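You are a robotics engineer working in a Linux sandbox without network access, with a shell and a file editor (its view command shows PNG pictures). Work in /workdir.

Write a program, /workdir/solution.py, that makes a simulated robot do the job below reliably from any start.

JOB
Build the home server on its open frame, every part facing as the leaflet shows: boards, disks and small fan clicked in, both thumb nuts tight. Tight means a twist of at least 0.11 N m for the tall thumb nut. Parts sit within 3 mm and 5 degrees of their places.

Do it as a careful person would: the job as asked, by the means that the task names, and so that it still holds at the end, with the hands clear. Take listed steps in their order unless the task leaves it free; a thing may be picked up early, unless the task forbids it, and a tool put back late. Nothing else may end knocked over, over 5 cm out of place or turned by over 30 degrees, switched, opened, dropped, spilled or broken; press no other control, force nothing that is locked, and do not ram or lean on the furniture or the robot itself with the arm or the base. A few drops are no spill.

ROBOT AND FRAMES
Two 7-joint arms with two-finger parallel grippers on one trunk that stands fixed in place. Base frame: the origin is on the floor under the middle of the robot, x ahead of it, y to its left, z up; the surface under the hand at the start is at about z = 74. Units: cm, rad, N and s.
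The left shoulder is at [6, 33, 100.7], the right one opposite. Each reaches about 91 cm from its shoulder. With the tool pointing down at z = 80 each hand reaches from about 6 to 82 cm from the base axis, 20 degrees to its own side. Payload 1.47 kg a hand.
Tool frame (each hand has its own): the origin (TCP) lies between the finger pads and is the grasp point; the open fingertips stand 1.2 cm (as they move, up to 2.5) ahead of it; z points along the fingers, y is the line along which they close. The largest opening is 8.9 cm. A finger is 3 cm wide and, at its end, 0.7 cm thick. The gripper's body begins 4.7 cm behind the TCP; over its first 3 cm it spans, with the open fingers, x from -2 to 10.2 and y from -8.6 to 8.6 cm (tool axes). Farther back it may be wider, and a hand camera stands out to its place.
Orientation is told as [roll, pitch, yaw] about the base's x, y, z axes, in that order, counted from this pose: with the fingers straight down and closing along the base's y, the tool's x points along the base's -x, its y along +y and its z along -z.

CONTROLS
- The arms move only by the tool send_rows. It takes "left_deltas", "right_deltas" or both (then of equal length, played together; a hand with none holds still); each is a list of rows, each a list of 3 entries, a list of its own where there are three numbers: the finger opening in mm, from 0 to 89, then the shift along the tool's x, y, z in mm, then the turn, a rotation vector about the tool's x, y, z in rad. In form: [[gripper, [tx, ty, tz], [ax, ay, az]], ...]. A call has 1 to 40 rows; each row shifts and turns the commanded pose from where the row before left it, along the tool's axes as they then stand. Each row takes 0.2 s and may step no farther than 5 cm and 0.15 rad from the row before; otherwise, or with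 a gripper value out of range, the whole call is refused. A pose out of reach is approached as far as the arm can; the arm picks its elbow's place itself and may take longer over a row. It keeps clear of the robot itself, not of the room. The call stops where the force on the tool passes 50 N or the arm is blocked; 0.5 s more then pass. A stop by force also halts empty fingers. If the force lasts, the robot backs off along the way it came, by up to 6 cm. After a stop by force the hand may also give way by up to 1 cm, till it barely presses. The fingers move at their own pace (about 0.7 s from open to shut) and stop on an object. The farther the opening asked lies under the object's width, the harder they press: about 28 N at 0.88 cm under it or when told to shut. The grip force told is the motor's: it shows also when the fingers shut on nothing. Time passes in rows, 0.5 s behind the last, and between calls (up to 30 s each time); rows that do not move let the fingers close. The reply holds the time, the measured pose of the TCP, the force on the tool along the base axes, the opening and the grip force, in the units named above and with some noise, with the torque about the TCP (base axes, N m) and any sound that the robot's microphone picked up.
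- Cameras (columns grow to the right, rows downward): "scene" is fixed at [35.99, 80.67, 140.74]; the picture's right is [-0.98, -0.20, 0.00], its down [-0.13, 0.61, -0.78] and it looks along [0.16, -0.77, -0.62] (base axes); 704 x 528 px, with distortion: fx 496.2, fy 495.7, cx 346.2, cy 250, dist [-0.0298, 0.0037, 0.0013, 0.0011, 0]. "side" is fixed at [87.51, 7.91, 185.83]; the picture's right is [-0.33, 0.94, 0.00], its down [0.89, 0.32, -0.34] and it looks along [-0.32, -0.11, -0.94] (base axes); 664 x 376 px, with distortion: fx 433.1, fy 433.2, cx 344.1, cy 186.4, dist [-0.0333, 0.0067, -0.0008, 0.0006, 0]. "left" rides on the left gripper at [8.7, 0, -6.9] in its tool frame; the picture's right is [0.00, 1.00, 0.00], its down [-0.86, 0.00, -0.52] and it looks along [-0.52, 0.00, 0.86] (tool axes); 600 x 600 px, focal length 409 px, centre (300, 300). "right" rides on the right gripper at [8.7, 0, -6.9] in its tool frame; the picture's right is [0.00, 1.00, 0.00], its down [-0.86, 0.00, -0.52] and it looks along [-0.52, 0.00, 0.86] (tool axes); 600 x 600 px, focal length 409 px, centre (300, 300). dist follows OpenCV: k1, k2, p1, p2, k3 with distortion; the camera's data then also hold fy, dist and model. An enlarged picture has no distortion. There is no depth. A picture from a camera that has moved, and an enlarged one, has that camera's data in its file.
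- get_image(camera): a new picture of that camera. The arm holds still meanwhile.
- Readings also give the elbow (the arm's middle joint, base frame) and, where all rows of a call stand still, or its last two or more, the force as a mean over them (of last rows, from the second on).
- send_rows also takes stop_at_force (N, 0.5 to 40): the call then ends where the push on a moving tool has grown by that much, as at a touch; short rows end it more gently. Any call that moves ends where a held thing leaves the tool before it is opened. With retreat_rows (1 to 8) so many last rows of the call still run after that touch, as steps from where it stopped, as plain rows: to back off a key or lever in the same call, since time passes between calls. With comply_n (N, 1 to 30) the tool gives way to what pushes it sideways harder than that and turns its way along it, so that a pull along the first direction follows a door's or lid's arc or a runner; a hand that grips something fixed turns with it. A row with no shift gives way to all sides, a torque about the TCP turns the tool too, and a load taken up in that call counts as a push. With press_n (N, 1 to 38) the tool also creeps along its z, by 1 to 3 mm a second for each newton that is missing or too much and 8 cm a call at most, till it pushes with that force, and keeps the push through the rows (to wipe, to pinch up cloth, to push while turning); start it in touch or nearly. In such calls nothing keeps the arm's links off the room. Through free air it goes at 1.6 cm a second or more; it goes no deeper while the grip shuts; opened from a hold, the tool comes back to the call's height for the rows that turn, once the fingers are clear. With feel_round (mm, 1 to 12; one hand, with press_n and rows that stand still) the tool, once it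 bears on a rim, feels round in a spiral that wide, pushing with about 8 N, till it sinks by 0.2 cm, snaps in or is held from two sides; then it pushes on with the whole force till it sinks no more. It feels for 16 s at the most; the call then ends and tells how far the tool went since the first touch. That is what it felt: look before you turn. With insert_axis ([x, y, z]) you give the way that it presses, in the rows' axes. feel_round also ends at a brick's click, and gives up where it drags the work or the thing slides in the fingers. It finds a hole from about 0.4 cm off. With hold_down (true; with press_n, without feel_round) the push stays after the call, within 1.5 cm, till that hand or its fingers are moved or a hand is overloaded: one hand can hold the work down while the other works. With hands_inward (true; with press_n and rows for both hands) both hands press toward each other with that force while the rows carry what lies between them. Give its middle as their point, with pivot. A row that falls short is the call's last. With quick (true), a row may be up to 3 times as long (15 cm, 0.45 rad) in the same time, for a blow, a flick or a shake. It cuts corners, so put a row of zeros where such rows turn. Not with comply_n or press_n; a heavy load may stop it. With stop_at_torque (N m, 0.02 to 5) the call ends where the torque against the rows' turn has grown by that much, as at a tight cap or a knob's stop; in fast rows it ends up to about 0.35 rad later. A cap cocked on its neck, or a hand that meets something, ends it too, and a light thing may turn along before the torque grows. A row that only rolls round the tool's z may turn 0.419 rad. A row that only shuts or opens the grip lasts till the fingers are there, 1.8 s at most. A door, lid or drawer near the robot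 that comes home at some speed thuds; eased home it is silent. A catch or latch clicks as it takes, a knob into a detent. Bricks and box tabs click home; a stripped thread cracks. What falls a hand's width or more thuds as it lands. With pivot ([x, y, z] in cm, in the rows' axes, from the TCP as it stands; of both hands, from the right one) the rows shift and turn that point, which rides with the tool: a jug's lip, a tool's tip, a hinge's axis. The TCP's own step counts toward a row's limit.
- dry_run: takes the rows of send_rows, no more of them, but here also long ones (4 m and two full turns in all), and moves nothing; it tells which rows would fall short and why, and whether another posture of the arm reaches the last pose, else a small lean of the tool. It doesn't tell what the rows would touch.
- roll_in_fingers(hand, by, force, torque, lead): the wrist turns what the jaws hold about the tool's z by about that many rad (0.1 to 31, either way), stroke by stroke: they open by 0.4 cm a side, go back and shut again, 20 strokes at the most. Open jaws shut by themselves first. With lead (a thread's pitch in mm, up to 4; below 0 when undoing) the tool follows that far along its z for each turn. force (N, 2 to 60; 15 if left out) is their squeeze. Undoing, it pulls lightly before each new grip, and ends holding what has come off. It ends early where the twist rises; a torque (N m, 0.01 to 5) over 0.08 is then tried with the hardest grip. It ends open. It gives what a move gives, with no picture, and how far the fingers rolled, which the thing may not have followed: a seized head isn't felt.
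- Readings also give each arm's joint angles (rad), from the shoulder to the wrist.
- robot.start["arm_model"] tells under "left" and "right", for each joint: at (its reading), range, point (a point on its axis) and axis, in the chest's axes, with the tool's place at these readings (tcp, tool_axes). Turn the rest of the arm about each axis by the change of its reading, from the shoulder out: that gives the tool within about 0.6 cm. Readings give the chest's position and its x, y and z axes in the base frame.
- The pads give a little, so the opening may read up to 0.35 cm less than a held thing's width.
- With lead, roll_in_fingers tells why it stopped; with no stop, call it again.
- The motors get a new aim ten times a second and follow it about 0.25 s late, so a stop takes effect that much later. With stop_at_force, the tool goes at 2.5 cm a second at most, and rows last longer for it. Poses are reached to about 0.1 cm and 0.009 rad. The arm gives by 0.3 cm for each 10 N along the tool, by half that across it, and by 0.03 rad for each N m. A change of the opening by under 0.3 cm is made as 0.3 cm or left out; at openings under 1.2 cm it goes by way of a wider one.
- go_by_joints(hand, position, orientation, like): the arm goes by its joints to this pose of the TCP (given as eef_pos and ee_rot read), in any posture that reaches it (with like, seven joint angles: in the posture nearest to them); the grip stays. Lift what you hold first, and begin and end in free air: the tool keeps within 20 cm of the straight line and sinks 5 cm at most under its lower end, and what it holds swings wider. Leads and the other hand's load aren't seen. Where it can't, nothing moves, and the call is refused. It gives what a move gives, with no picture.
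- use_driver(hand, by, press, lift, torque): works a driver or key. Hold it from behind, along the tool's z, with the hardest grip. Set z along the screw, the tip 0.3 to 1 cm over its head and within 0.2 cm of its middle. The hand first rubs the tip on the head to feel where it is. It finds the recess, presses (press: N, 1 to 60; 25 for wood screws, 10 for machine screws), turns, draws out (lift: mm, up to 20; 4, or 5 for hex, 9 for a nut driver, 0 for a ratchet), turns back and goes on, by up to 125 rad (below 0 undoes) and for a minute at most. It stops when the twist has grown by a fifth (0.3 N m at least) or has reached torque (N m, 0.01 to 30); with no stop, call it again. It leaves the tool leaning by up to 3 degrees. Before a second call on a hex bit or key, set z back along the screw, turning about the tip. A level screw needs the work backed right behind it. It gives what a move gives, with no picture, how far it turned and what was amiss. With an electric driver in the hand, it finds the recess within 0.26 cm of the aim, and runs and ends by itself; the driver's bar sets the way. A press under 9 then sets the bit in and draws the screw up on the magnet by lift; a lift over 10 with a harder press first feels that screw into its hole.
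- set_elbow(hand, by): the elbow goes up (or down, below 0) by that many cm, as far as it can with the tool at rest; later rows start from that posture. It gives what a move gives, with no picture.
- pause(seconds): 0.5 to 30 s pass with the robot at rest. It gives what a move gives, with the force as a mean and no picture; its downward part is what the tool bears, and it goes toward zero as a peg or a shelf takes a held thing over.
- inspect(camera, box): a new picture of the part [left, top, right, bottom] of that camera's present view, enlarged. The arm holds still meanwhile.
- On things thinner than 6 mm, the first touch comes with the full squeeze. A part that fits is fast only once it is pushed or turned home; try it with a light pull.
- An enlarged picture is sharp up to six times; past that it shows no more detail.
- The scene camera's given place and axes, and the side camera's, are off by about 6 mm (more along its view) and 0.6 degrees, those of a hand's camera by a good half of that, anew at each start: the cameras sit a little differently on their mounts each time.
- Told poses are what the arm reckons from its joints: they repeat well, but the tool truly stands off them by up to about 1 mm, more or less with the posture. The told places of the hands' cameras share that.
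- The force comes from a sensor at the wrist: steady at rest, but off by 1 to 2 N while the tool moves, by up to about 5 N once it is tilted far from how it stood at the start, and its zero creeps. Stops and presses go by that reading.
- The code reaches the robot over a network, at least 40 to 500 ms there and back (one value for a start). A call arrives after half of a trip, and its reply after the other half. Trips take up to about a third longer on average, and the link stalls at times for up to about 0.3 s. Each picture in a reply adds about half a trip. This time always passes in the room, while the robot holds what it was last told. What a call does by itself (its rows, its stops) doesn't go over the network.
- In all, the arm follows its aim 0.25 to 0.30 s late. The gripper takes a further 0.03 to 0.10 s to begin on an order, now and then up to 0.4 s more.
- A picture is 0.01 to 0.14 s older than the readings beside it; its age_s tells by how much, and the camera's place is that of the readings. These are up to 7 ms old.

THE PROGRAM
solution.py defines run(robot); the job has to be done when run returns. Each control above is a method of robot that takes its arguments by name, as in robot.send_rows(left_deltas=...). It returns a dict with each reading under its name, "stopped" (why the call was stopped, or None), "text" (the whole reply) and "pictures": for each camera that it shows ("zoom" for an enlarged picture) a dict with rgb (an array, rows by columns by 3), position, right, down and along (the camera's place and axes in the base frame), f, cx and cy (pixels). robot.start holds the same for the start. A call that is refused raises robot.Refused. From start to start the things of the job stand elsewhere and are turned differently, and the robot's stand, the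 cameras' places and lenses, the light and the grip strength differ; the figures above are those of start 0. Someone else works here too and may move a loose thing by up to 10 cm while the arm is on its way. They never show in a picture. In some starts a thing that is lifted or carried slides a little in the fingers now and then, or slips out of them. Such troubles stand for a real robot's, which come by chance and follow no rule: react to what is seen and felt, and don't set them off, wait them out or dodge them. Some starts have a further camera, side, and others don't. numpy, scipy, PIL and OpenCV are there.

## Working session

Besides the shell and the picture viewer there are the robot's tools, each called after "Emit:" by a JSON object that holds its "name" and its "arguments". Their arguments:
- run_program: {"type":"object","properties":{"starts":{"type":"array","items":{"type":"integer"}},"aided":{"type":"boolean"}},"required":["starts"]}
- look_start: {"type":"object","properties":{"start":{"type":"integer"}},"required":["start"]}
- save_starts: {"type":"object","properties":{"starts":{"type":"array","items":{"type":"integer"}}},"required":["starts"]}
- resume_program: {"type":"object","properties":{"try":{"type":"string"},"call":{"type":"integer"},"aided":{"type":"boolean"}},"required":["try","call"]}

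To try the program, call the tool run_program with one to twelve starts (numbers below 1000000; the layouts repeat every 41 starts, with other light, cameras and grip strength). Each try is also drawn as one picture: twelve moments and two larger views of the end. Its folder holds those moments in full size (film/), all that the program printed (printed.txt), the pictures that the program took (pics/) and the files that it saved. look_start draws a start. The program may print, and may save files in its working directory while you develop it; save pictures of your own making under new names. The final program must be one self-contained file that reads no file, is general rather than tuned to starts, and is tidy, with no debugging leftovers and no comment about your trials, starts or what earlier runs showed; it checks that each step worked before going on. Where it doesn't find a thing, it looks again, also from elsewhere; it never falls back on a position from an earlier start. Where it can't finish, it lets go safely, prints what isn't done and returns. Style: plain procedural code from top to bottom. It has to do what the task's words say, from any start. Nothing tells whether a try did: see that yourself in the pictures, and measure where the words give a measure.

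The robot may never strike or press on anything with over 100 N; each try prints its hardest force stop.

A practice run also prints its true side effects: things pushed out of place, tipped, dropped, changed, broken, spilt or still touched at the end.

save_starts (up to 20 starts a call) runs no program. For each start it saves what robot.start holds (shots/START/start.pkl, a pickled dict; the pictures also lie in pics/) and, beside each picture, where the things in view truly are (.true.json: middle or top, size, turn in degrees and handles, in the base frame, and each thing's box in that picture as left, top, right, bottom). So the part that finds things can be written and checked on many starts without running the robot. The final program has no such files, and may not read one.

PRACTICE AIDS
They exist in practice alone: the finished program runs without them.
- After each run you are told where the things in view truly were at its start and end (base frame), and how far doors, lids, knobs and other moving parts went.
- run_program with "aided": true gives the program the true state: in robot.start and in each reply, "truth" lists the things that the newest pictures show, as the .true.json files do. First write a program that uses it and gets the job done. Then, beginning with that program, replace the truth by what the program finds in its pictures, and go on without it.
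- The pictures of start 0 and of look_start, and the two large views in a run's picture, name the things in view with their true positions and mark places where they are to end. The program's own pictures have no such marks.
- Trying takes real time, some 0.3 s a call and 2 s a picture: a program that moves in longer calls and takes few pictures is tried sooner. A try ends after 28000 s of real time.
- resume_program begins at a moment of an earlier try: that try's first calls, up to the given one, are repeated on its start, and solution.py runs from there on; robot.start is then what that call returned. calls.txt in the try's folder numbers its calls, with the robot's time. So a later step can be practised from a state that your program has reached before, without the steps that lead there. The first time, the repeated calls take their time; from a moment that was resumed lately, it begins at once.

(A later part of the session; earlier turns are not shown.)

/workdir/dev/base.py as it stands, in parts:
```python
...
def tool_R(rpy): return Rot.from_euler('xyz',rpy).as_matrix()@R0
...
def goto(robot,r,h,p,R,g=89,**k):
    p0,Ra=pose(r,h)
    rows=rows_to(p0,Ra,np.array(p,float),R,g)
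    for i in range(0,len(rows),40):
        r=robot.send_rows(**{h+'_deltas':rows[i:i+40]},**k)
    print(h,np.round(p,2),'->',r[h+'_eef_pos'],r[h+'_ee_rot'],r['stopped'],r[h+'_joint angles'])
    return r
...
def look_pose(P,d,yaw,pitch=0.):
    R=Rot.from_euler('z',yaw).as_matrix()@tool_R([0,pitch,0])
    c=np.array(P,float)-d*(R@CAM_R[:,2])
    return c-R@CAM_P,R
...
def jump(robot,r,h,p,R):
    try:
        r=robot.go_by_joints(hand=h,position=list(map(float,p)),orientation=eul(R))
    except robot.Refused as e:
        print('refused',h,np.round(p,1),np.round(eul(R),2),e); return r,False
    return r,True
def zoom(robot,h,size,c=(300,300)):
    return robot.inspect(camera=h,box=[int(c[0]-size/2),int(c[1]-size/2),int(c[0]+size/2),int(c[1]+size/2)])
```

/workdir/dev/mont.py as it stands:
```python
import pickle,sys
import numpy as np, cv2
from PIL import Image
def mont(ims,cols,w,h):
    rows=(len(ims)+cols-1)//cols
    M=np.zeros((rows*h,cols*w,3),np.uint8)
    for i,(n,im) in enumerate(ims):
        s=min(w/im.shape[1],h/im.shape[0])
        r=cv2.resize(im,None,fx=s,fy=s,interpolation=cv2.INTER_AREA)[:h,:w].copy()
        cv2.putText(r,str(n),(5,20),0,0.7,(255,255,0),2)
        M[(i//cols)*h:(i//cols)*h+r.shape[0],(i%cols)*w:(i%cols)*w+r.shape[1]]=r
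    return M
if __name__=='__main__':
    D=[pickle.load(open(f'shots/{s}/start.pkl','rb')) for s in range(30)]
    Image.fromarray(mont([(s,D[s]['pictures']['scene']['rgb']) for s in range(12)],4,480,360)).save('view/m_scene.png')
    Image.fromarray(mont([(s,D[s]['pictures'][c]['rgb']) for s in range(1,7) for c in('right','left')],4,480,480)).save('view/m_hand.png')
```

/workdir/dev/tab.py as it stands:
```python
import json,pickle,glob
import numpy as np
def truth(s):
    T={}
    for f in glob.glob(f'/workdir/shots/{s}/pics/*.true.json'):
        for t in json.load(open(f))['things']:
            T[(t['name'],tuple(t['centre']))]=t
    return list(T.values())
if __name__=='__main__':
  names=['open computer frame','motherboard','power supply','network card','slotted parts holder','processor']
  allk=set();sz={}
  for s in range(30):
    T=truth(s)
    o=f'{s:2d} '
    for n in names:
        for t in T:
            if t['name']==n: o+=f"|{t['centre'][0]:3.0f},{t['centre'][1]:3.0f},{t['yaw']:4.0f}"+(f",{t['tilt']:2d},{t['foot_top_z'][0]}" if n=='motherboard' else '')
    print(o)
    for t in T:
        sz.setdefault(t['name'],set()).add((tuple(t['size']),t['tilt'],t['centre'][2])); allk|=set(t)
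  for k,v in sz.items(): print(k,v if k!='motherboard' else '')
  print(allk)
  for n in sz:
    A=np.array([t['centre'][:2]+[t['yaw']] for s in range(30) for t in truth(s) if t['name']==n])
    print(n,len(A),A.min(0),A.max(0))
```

View /workdir/view/a.png

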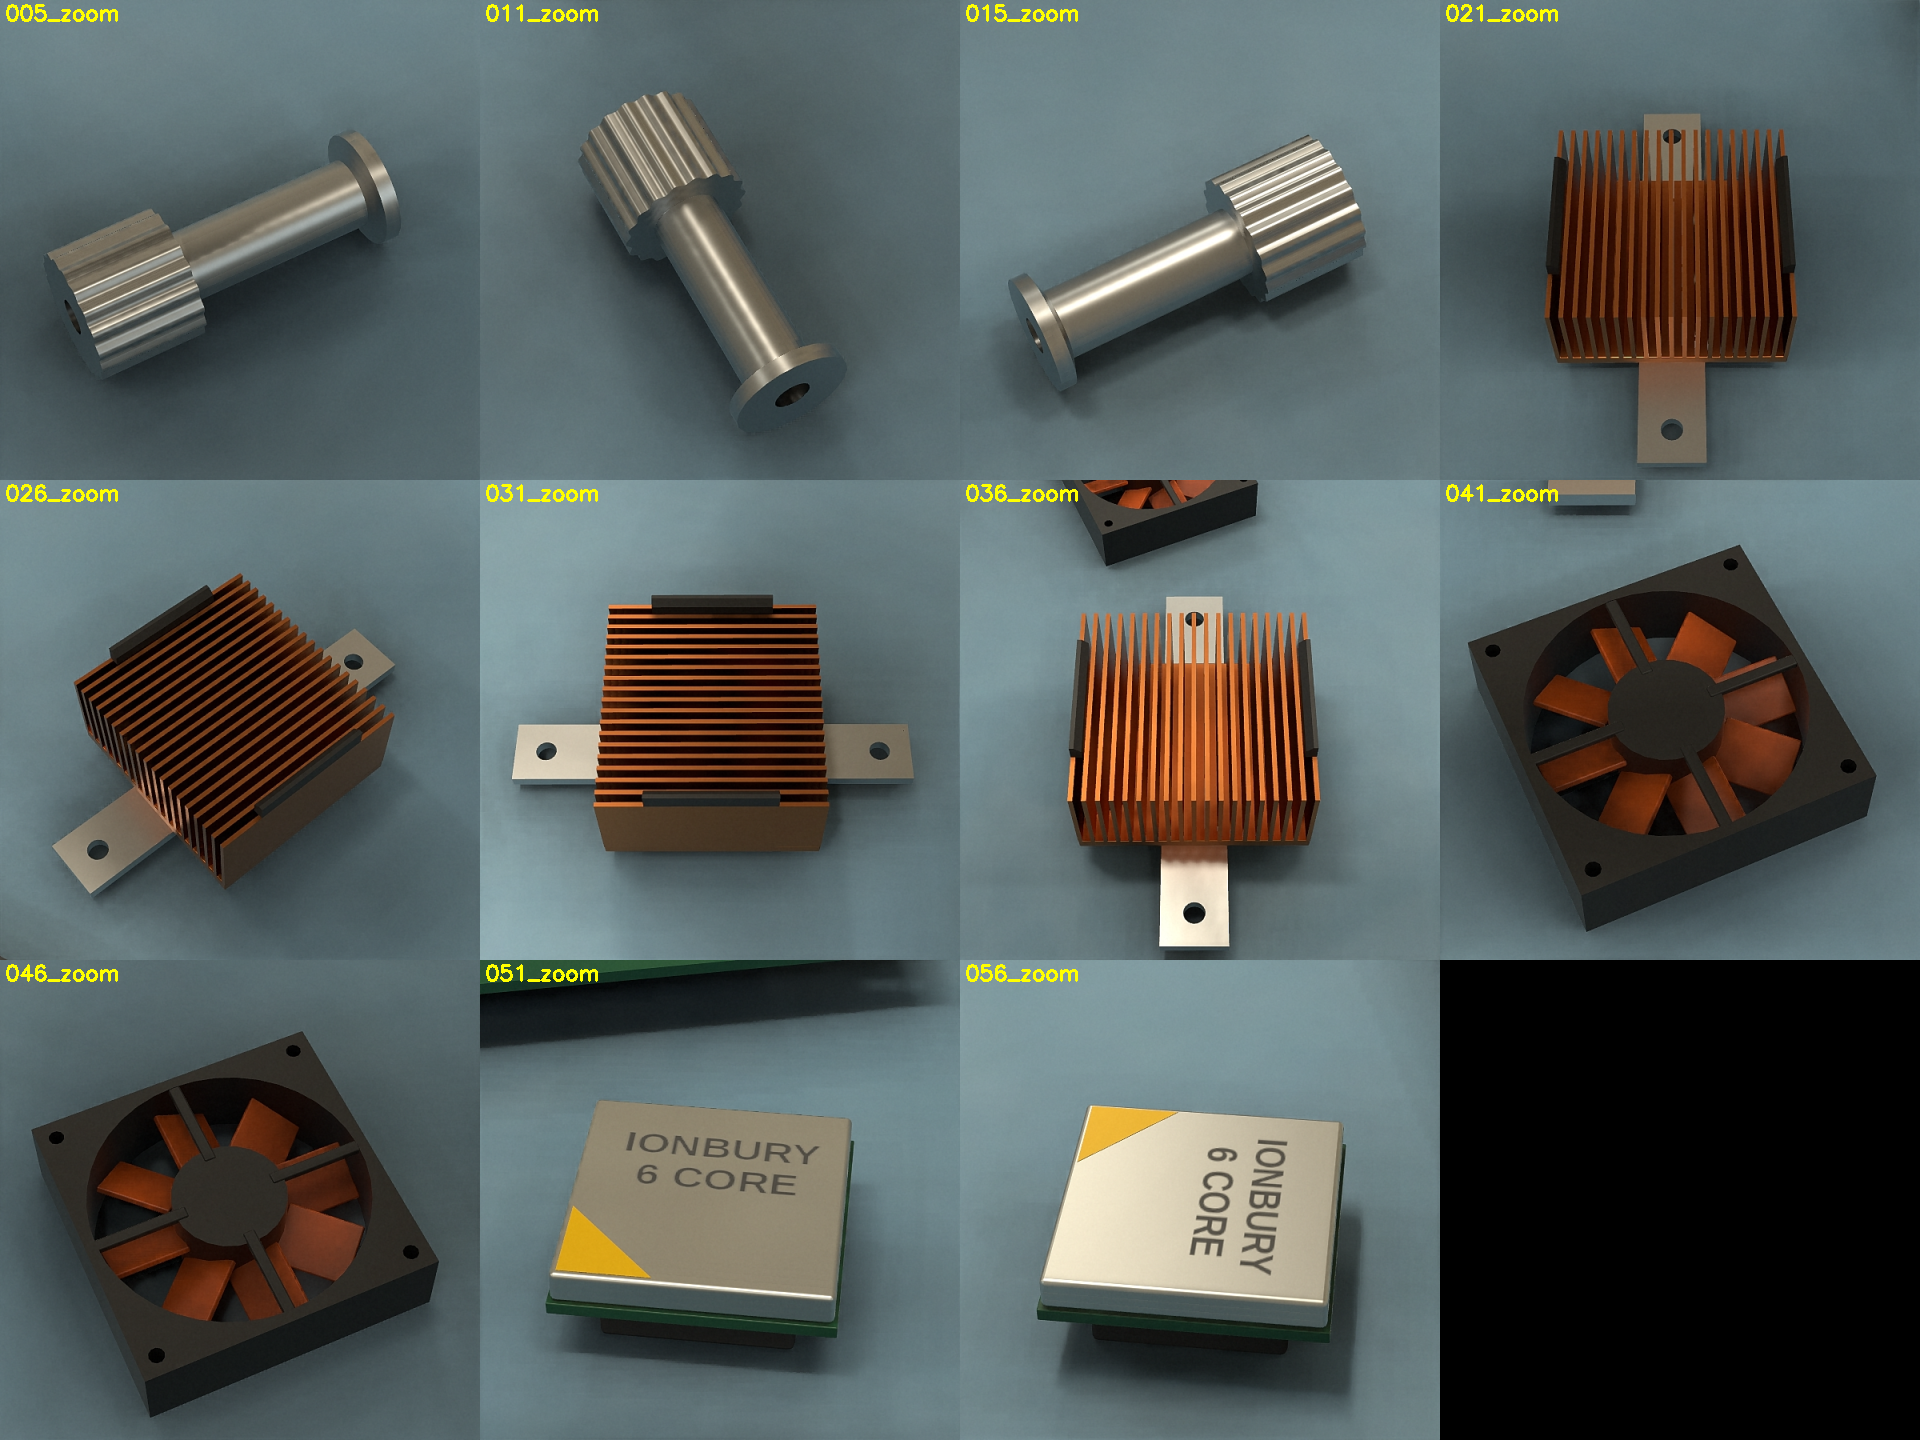

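```bash
cd /workdir; cut -c1-420 runs/008_start1/printed.txt | head -26; python3 -c "
import numpy, importlib
for m in ['numba','torch','sklearn','skimage','matplotlib','mujoco','trimesh']:
    try: importlib.import_module(m); print(m,'yes')
    except Exception as e: print(m,'no')
"; which gcc g++ clang
```

```text
{'stopped': None, 'text': 'left hand would fall short: row 2 (row 2: joint 7 at its end (1 is at the shoulder); short by 22.1 cm and 0.0 rad; no clear posture reaches the last pose from here)', 'left hand would fall short': 'row 2 (row 2: joint 7 at its end (1 is at the shoulder); short by 22.1 cm and 0.0 rad; no clear posture reaches the last pose from here)', 'truth': [{'name': 'open computer frame', 'centre': [58.
{'stopped': None, 'text': 'every row is in reach', 'every row is in reach': '', 'truth': [{'name': 'open computer frame', 'centre': [58.2, 9.2, 75.7], 'size': [33.0, 22.5, 3.4], 'yaw': -92.0, 'tilt': 0, 'foot_top_z': [74.0, 77.4]}, {'name': 'processor', 'centre': [52.2, 34.0, 75.3], 'size': [4.0, 4.0, 0.7], 'yaw': -97.0, 'tilt': 0, 'foot_top_z': [75.0, 75.7]}, {'name': 'copper cooler', 'centre': [52.0, 56.1, 75.8], '
left [38.69 45.6  88.44] -> [38.58, 45.63, 88.41] [0.0, 0.0, 0.0] None [-1.157, -0.4, 0.777, 2.581, 0.36, 0.885, 2.487]
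times 2.7 2.7 1.2 4.5
left [38.69 45.6  96.44] -> [38.74, 45.61, 96.5] [0.003, -0.003, -0.002] None [-1.126, -0.525, 0.667, 2.429, 0.344, 1.157, 2.471]
left [42.4  41.89 88.44] -> [42.37, 41.9, 88.37] [0.004, 0.002, 1.576] None [1.333, -1.269, -1.272, 2.398, -1.147, 1.543, -0.937]
times 7.2 1.7 1.2 12.2
left [42.4  41.89 96.44] -> [42.41, 41.88, 96.58] [-0.007, -0.004, 1.576] None [1.347, -1.208, -1.084, 2.276, -0.988, 1.67, -0.962]
left [46.11 45.6  88.44] -> [46.16, 45.71, 88.55] [0.002, -0.002, 3.14] None [0.328, -0.059, -0.63, 2.346, -0.045, 0.845, -0.274]
times 2.9 1.7 0.9 17.1
left [46.11 45.6  96.44] -> [46.03, 45.44, 96.35] [0.0, 0.005, -3.138] None [0.314, -0.197, -0.583, 2.229, -0.122, 1.077, -0.199]
left [48.29 56.1  89.44] -> [48.27, 56.21, 89.41] [-0.002, 0.0, 0.002] None [0.716, 0.433, -1.321, 2.084, 0.503, 1.005, 2.274]
times 5.4 1.9 0.9 24.1
left [48.29 56.1  97.44] -> [48.31, 56.04, 97.42] [0.0, -0.002, 0.002] None [0.897, 0.342, -1.534, 1.967, 0.372, 1.183, 2.363]
left [49.62 53.26 89.44] -> [49.57, 53.27, 89.5] [-0.004, 0.0, 0.874] None [0.866, 0.841, -1.564, 2.047, 0.904, 1.257, 2.946]
times 2.5 1.8 1.2 28.6
left [49.62 53.26 97.44] -> [49.68, 53.26, 97.38] [0.007, 0.002, 0.865] None [0.904, 0.784, -1.703, 1.92, 0.778, 1.415, 3.002]
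left [52.   52.39 89.44] -> [52.06, 52.4, 89.45] [0.0, 0.0, 1.576] None [1.593, -1.461, -1.299, 1.925, -1.37, 1.784, -1.152]
times 7.5 1.9 0.9 37.1
left [52.   52.39 97.44] -> [51.96, 52.43, 97.44] [0.002, -0.002, 1.567] None [1.642, -1.353, -1.176, 1.799, -1.255, 1.894, -1.18]
left [55.71 56.1  89.44] -> [55.72, 56.04, 89.48] [-0.004, 0.0, -3.14] None [1.728, -0.709, -1.916, 1.789, -0.728, 1.182, 0.04]
times 2.7 2.0 1.0 42.3
left [55.71 56.1  97.44] -> [55.71, 56.07, 97.44] [0.0, 0.002, 3.142] None [1.698, -0.635, -1.819, 1.663, -0.632, 1.349, -0.019]
left [38.19 54.7  88.34] -> [38.17, 54.7, 88.31] [-0.004, 0.002, 0.0] None [-0.878, -0.157, 0.281, 2.463, 0.061, 0.833, 2.501]
times 5.5 1.9 0.9 49.0
left [38.19 54.7  96.34] -> [38.2, 54.63, 96.34] [0.004, 0.002, 0.004] None [-0.867, -0.278, 0.258, 2.33, 0.075, 1.08, 2.491]
numba no
torch no
sklearn no
skimage no
matplotlib no
mujoco yes
trimesh nowhich: no gcc in (/usr/local/sbin:/usr/local/bin:/usr/sbin:/usr/bin:/sbin:/bin)
which: no g++ in (/usr/local/sbin:/usr/local/bin:/usr/sbin:/usr/bin:/sbin:/bin)
which: no clang in (/usr/local/sbin:/usr/local/bin:/usr/sbin:/usr/bin:/sbin:/bin)
```

```bash
cd /workdir; sed -i '/print(h,np.round(p,2)/d' dev/base.py; cat dev/base.py > solution.py; cat >> solution.py <<'E'
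import pickle,time
def run(robot):
    r=robot.start
    T={}
    for t in r['truth']: T.setdefault(t['name'],[]).append(t)
    out=[]
    print(time.strftime('%X'))
    def at(name,uv,i=0,z=None):
        t=T[name][i]; a=np.radians(t['yaw']); c=np.array(t['centre'])
        p=c+[np.cos(a)*uv[0]-np.sin(a)*uv[1],np.sin(a)*uv[0]+np.cos(a)*uv[1],0]
        if z: p[2]=z
        return p
    def views(h,name,P,size,yaws,d=24,pitch=0.,tiles=1):
        nonlocal r
        for y in yaws:
            p,R=look_pose(P,d,np.radians(y),pitch)
            if p[2]<95:
                r,ok=jump(robot,r,h,[p[0],p[1],96],R)
                if not ok: continue
                r=goto(robot,r,h,p,R)
            else:
                r,ok=jump(robot,r,h,p,R)
                if not ok: continue
            r=robot.pause(seconds=0.5)
            s=min(600,size*409/d)
            for i in range(tiles):
              for j in range(tiles):
                q=zoom(robot,h,s/tiles,(300+(i-(tiles-1)/2)*s/tiles,300+(j-(tiles-1)/2)*s/tiles))
                out.append((name,h,{k:v for k,v in r.items() if k!='pictures'},q['pictures']['zoom']))
            if p[2]<95: r=goto(robot,r,h,[p[0],p[1],96],R)
    fx=T['open computer frame'][0]['centre'][0]
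    F='open computer frame'
    if fx==58.2:
        r,_=jump(robot,r,'right',[35,-40,105],tool_R([0,0,3.0]))
        views('left','mb',at('motherboard',[0,0],z=76),24,[10,100,190,280],d=32,tiles=2,pitch=0.1)
        views('left','mb',at('motherboard',[0,0],z=76),22,[10],d=36,tiles=2,pitch=0.54)
        views('left','frame',at(F,[0,0],z=75),38,[0,90,180,270],d=42,tiles=2,pitch=0.1)
        views('left','frame',at(F,[0,0],z=75),36,[0],d=45,tiles=3,pitch=0.54)
    elif fx==66.5:
        r,_=jump(robot,r,'left',[35,40,105],tool_R([0,0,3.0]))
        views('right','card',T['network card'][0]['centre'],12,[0,90,180,270],d=28)
        views('right','card',T['network card'][0]['centre'],12,[20],d=28,pitch=-0.4)
        views('right','holder',at('slotted parts holder',[0,0],z=76.5),24,[0,70,180,290],d=34,tiles=2)
        views('right','psu',T['power supply'][0]['centre'],19,[0,60,300],d=34)
    else:
        r,_=jump(robot,r,'left',[35,40,105],tool_R([0,0,3.0]))
        views('right','fan',T['large case fan'][0]['centre'],13,[0,60,180],d=30,pitch=-0.2)
        views('right','fan2',T['large case fan'][1]['centre'],13,[0,180],d=30,pitch=-0.2)
        views('right','card',T['network card'][0]['centre'],13,[0,90,180,270],d=28,pitch=-0.2)
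        r,_=jump(robot,r,'right',[50,0,100],tool_R([0,0,0]))
        for g in (89,60,40,20,8,0):
            r=robot.send_rows(right_deltas=[[g,[0,0,0],[0,0,0]]])
            out.append(('fing','right',{k:v for k,v in r.items() if k!='pictures'},robot.get_image(camera='right')['pictures']['right']))
    print(time.strftime('%X'),r['time'])
    pickle.dump(out,open('views.pkl','wb'))
E
python3 -c "
import sys; sys.path.insert(0,'dev')
from tab import truth
for s in range(30):
    print(s,[(t['tilt'],t['centre']) for t in truth(s) if t['name']=='network card' and t['tilt']!=90],end=';')
"
```

```text
0 [];1 [];2 [];3 [];4 [];5 [];6 [];7 [];8 [(82, [51.0, -25.3, 75.2])];9 [];10 [];11 [];12 [];13 [(5, [48.6, -33.1, 77.9])];14 [];15 [];16 [];17 [];18 [];19 [];20 [(1, [41.4, -33.7, 77.9])];21 [];22 [];23 [];24 [];25 [];26 [];27 [];28 [(1, [42.2, -23.2, 77.9])];29 [];
```

Emit:
{"name": "run_program", "arguments": {"starts": [1,2,20], "aided": true}}

```text
start 1: the program ran to its end; ended at 54 s after 51 calls; force stops 0; side effects: none; picture: runs/009_start1/film.png
truly, at the start (base frame, cm): open computer frame middle [58.2, 9.2, 75.7], turned -92.0 degrees; processor middle [52.2, 34.0, 75.3], turned -97.0 degrees; copper cooler middle [52.0, 56.1, 75.8], turned 90.0 degrees; large case fan middle [60.2, -23.3, 78.0], turned -78.0 degrees; large case fan middle [73.5, -23.8, 78.0], turned -115.0 degrees; power supply middle [68.2, -13.3, 78.1], turned -95.0 degrees; motherboard middle [65.9, 39.7, 77.1], turned -80.0 degrees; small orange fan middle [41.9, 54.7, 74.7], turned -66.0 degrees; tall thumb nut middle [40.4, -7.0, 74.8], turned -150.0 degrees; tall thumb nut middle [42.4, 45.6, 74.8], turned -152.0 degrees; red memory stick middle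 [46.4, -15.1, 76.3], turned -83.0 degrees; blue disk middle [47.8, -27.5, 78.1], turned -83.0 degrees; red memory stick middle [46.8, -19.2, 76.3], turned -83.0 degrees; blue disk middle [48.3, -31.7, 78.1], turned -83.0 degrees; network card middle [71.1, -39.3, 74.7], turned 137.0 degrees; slotted parts holder middle [47.3, -23.4, 75.2], turned -83.0 degrees
truly, at the end (base frame, cm): open computer frame middle [58.2, 9.2, 75.7], turned -92.0 degrees; processor middle [52.2, 34.0, 75.3], turned -97.0 degrees; copper cooler middle [52.0, 56.1, 75.8], turned 90.0 degrees; large case fan middle [60.2, -23.3, 78.0], turned -78.0 degrees; large case fan middle [73.5, -23.8, 78.0], turned -115.0 degrees; power supply middle [68.2, -13.3, 78.1], turned -95.0 degrees; motherboard middle [65.9, 39.7, 77.1], turned -80.0 degrees; small orange fan middle [41.9, 54.7, 74.7], turned -66.0 degrees; tall thumb nut middle [40.4, -7.0, 74.8], turned -150.0 degrees; tall thumb nut middle [42.4, 45.6, 74.8], turned -152.0 degrees; red memory stick middle [46.4, -15.1, 76.3], turned -83.0 degrees; blue disk middle [47.8, -27.5, 78.1], turned -83.0 degrees; red memory stick middle [46.8, -19.2, 76.3], turned -83.0 degrees; blue disk middle [48.3, -31.7, 78.1], turned -83.0 degrees; network card middle [71.1, -39.3, 74.7], turned 137.0 degrees; slotted parts holder middle [47.3, -23.4, 75.2], turned -83.0 degrees
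00:34:41
refused left [ 69.6  40.4 101.6] [0.   0.54 0.17] it found no way there; nothing moved
refused left [ 62.    9.2 109.6] [0.   0.54 0.  ] it found no way there; nothing moved
00:36:02 52.2

start 2: the program ran to its end; ended at 76 s after 51 calls; force stops 0; side effects: none; picture: runs/009_start2/film.png
truly, at the start (base frame, cm): open computer frame middle [66.5, -5.0, 75.7], turned -90.0 degrees; processor middle [47.1, 14.1, 75.3], turned -86.0 degrees; copper cooler middle [48.6, 27.4, 75.8], turned -98.0 degrees; large case fan middle [70.3, -39.6, 78.0], turned -96.0 degrees; large case fan middle [80.8, -41.4, 78.0], turned -99.0 degrees; power supply middle [76.8, -31.2, 78.1], turned -90.0 degrees; motherboard middle [61.7, 42.5, 75.7], turned 100.0 degrees; small orange fan middle [46.3, 42.0, 74.7], turned 17.0 degrees; tall thumb nut middle [52.5, 19.6, 74.8], turned 148.0 degrees; tall thumb nut middle [48.2, -7.2, 74.8], turned -23.0 degrees; red memory stick middle [55.0, -25.7, 76.3], turned -84.0 degrees; blue disk middle [56.2, -38.2, 78.1], turned -84.0 degrees; red memory stick middle [55.4, -29.9, 76.3], turned -84.0 degrees; blue disk middle [56.7, -42.4, 78.1], turned -84.0 degrees; network card middle [72.0, -54.5, 74.7], turned 107.0 degrees; slotted parts holder middle [55.8, -34.0, 75.2], turned -84.0 degrees
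truly, at the end (base frame, cm): open computer frame middle [66.5, -5.0, 75.7], turned -90.0 degrees; processor middle [47.1, 14.1, 75.3], turned -86.0 degrees; copper cooler middle [48.6, 27.4, 75.8], turned -98.0 degrees; large case fan middle [70.3, -39.6, 78.0], turned -96.0 degrees; large case fan middle [80.8, -41.4, 78.0], turned -99.0 degrees; power supply middle [76.8, -31.2, 78.1], turned -90.0 degrees; motherboard middle [61.7, 42.5, 75.7], turned 100.0 degrees; small orange fan middle [46.3, 42.0, 74.7], turned 17.0 degrees; tall thumb nut middle [52.5, 19.6, 74.8], turned 148.0 degrees; tall thumb nut middle [48.2, -7.2, 74.8], turned -23.0 degrees; red memory stick middle [55.0, -25.7, 76.3], turned -84.0 degrees; blue disk middle [56.2, -38.2, 78.1], turned -84.0 degrees; red memory stick middle [55.4, -29.9, 76.3], turned -84.0 degrees; blue disk middle [56.7, -42.4, 78.1], turned -84.0 degrees; network card middle [72.0, -54.5, 74.7], turned 107.0 degrees; slotted parts holder middle [55.8, -34.0, 75.2], turned -84.0 degrees
00:34:42
refused right [ 72.  -60.3  96. ] [0.   0.   1.57] it found no way there; nothing moved
refused right [ 77.8 -54.5  96. ] [0.   0.   3.14] it found no way there; nothing moved
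00:36:29 75.9

start 20: the program ran to its end; ended at 51 s after 47 calls; force stops 0; side effects: none; picture: runs/009_start20/film.png
truly, at the start (base frame, cm): open computer frame middle [61.0, -0.6, 75.7], turned 94.0 degrees; processor middle [48.2, 20.9, 75.3], turned -75.0 degrees; copper cooler middle [39.2, 2.2, 75.8], turned -151.0 degrees; large case fan middle [59.1, -37.5, 78.0], turned -102.0 degrees; large case fan middle [71.9, -25.4, 78.0], turned -106.0 degrees; power supply middle [65.3, -46.9, 78.1], turned -80.0 degrees; motherboard middle [57.8, 46.0, 76.4], turned -110.0 degrees; small orange fan middle [49.2, 29.7, 74.7], turned -177.0 degrees; tall thumb nut middle [41.6, 13.4, 74.8], turned 166.0 degrees; tall thumb nut middle [40.1, -10.6, 74.8], turned 34.0 degrees; red memory stick middle [42.4, -25.3, 76.3], turned -97.0 degrees; blue disk middle [41.0, -37.8, 78.1], turned -97.0 degrees; red memory stick middle [41.9, -29.5, 76.3], turned -97.0 degrees; blue disk middle [40.5, -42.0, 78.1], turned -97.0 degrees; network card middle [41.4, -33.7, 77.9], turned -7.0 degrees; slotted parts holder middle [41.4, -33.6, 75.2], turned -97.0 degrees
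truly, at the end (base frame, cm): open computer frame middle [61.0, -0.6, 75.7], turned 94.0 degrees; processor middle [48.2, 20.9, 75.3], turned -75.0 degrees; copper cooler middle [39.2, 2.2, 75.8], turned -151.0 degrees; large case fan middle [59.1, -37.5, 78.0], turned -102.0 degrees; large case fan middle [71.9, -25.4, 78.0], turned -106.0 degrees; power supply middle [65.3, -46.9, 78.1], turned -80.0 degrees; motherboard middle [57.8, 46.0, 76.4], turned -110.0 degrees; small orange fan middle [49.2, 29.7, 74.7], turned -177.0 degrees; tall thumb nut middle [41.6, 13.4, 74.8], turned 166.0 degrees; tall thumb nut middle [40.1, -10.6, 74.8], turned 34.0 degrees; red memory stick middle [42.4, -25.3, 76.3], turned -97.0 degrees; blue disk middle [41.0, -37.8, 78.1], turned -97.0 degrees; red memory stick middle [41.9, -29.5, 76.3], turned -97.0 degrees; blue disk middle [40.5, -42.0, 78.1], turned -97.0 degrees; network card middle [41.4, -33.7, 77.9], turned -7.0 degrees; pink foam pad middle [64.4, 28.4, 74.7], turned -110.0 degrees
00:34:41
refused right [ 82.3 -25.4  95.1] [ 0.   -0.2   3.14] it found no way there; nothing moved
00:35:54 51.4
```

```bash
cd /workdir; ls -d runs/*|tail -3
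```

```text
runs/009_start1
runs/009_start2
runs/009_start20
```

```bash
cd /workdir; cat > dev/load.py <<'E'
import pickle,numpy as np
def load(run):
    V=pickle.load(open(f'/workdir/runs/{run}/views.pkl','rb'))
    out=[];i=0
    while i<len(V):
        j=i
        while j<len(V) and V[j][2]['time']==V[i][2]['time']: j+=1
        g=V[i:j]; n=int(round(len(g)**.5)); p=dict(g[0][3])
        if n>1:
            H=g[0][3]['rgb'].shape[0]
            p['rgb']=np.hstack([np.vstack([g[a*n+b][3]['rgb'] for b in range(n)]) for a in range(n)])
        out.append(dict(name=g[0][0],hand=g[0][1],r=g[0][2],pic=p,tiles=[x[3] for x in g]))
        i=j
    return out
E
python3 - <<'E'
import sys; sys.path.insert(0,'dev')
from load import *
from mont import mont
from PIL import Image
V=load('009_start1')
for v in V: print(v['name'],v['pic']['rgb'].shape,[(t['f'],t['cx'],t['cy']) for t in v['tiles']][:2])
Image.fromarray(mont([(i,v['pic']['rgb'][::-1,::-1]) for i,v in enumerate(V) if v['name']=='mb'],2,950,950)).save('view/a.png')
Image.fromarray(mont([(i,v['pic']['rgb'][::-1,::-1]) for i,v in enumerate(V) if v['name']=='frame'],2,950,950)).save('view/b.png')
E
```

```text
mb (1200, 1200, 3) [(1594.4, 600.0, 600.0), (1594.4, 600.0, 1.9)]
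mb (1200, 1200, 3) [(1594.4, 600.0, 600.0), (1594.4, 600.0, 1.9)]
mb (1200, 1200, 3) [(1594.4, 600.0, 600.0), (1594.4, 600.0, 1.9)]
mb (1200, 1200, 3) [(1594.4, 600.0, 600.0), (1594.4, 600.0, 1.9)]
frame (1200, 1200, 3) [(1320.1, 600.0, 600.0), (1320.1, 600.0, 1.6)]
frame (1200, 1200, 3) [(1320.1, 600.0, 600.0), (1320.1, 600.0, 1.6)]
frame (1200, 1200, 3) [(1320.1, 600.0, 600.0), (1320.1, 600.0, 1.6)]
frame (1200, 1200, 3) [(1320.1, 600.0, 600.0), (1320.1, 600.0, 1.6)]
```

View /workdir/view/a.png

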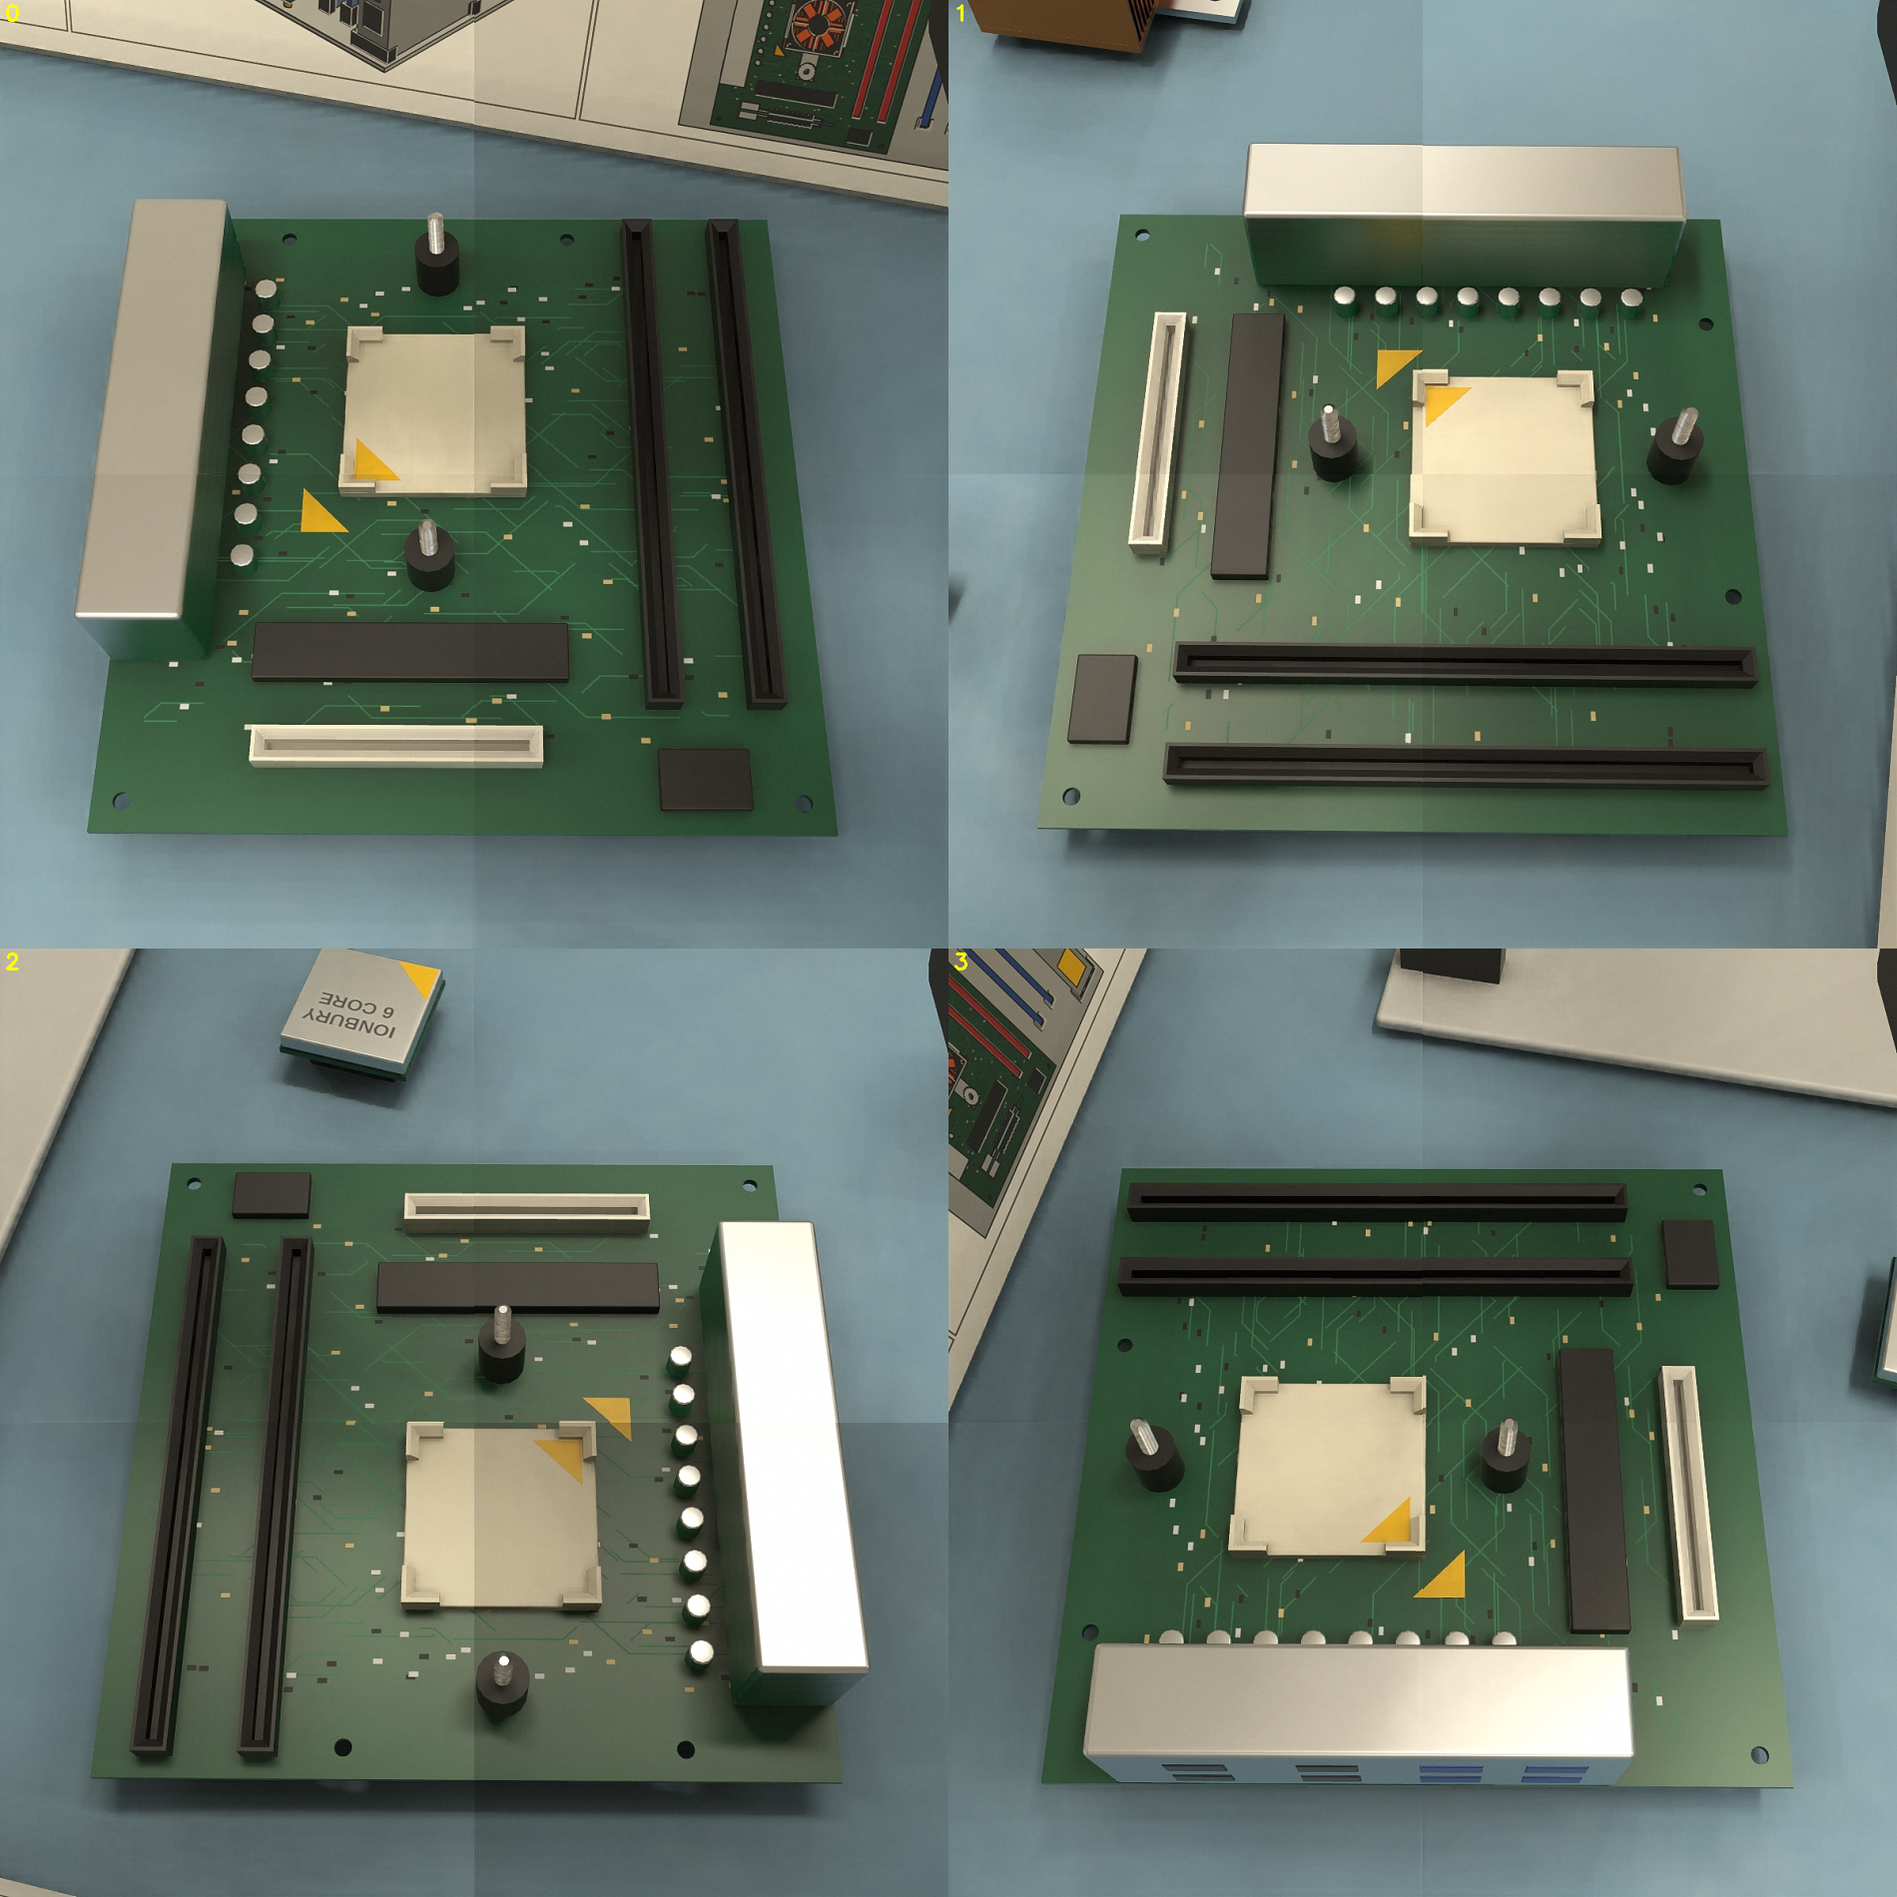

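View /workdir/view/b.png

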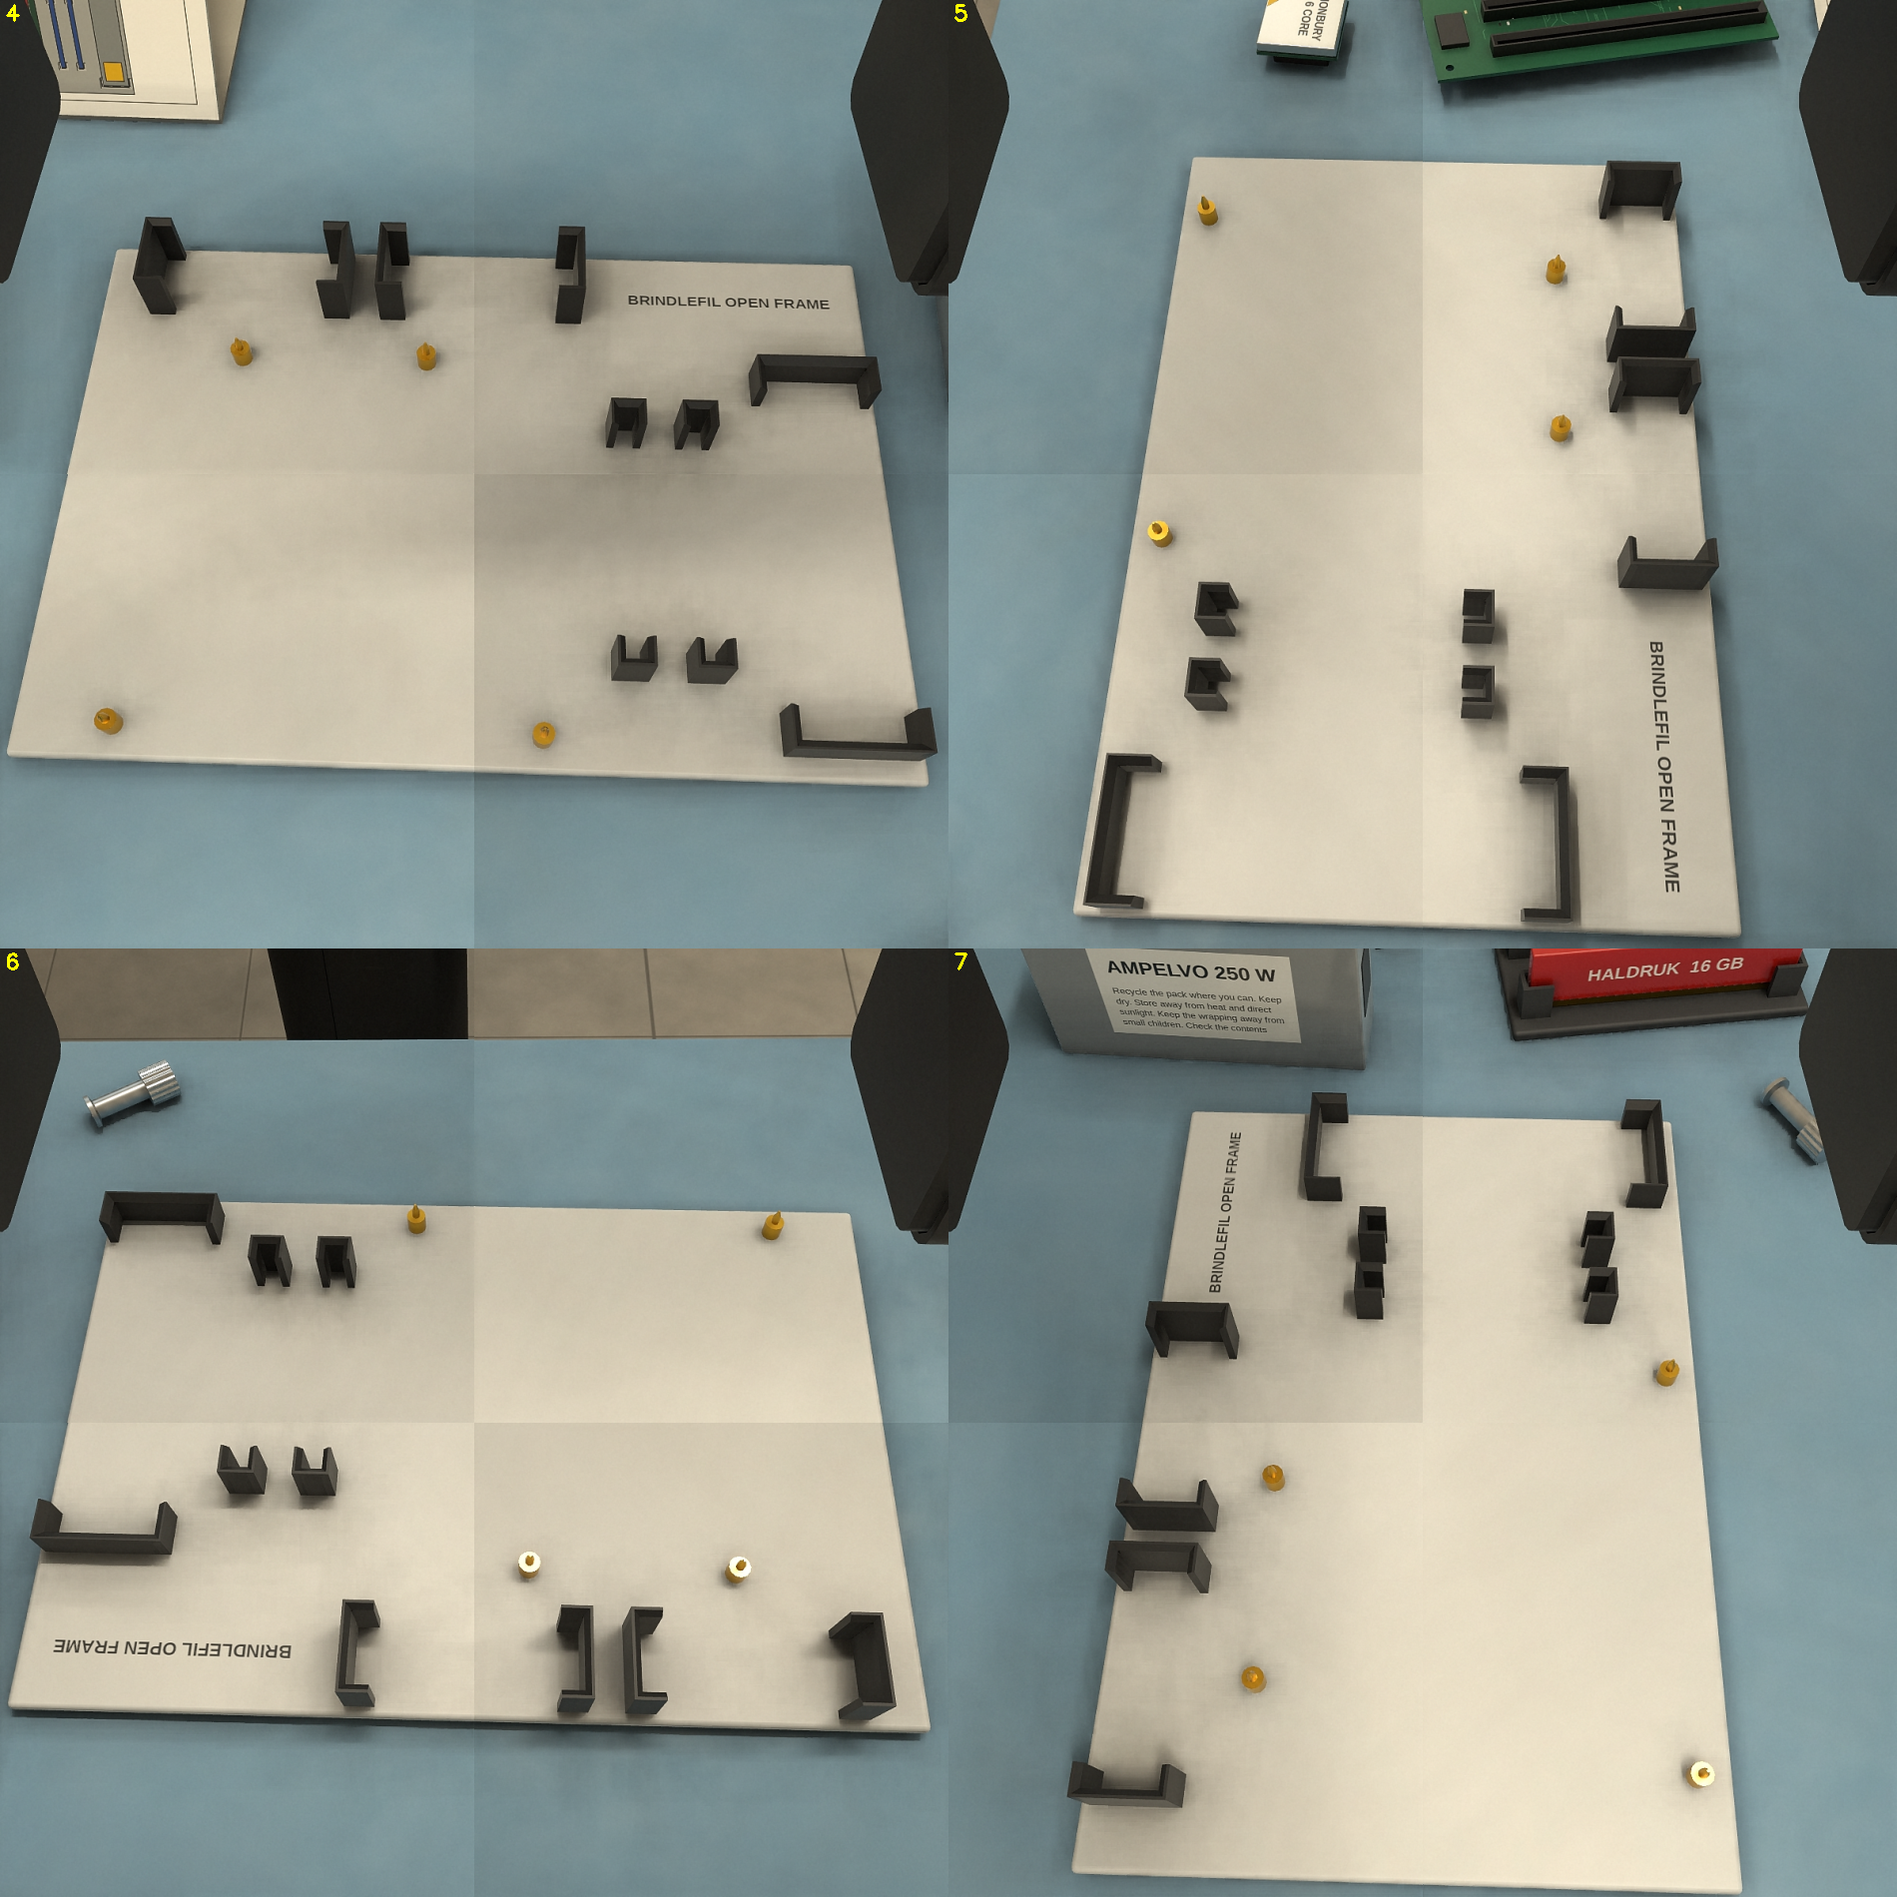

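```bash
cd /workdir; python3 - <<'E'
import sys; sys.path.insert(0,'dev')
from load import *
from mont import mont
from PIL import Image
V=load('009_start2');W=load('009_start20')
Image.fromarray(mont([(i,v['pic']['rgb'][::-1,::-1]) for i,v in enumerate(V) if v['name']=='holder'],2,800,800)).save('view/a.png')
Image.fromarray(mont([(i,v['pic']['rgb'][::-1,::-1]) for i,v in enumerate(V) if v['name']!='holder']+[(100+i,v['pic']['rgb'][::-1,::-1]) for i,v in enumerate(W) if v['name']!='fing'],4,480,480)).save('view/b.png')
Image.fromarray(mont([(v['r']['right_gripper_width'],v['pic']['rgb']) for i,v in enumerate(W) if v['name']=='fing'],3,500,500)).save('view/c.png')
E
```

```text
(no output)
```

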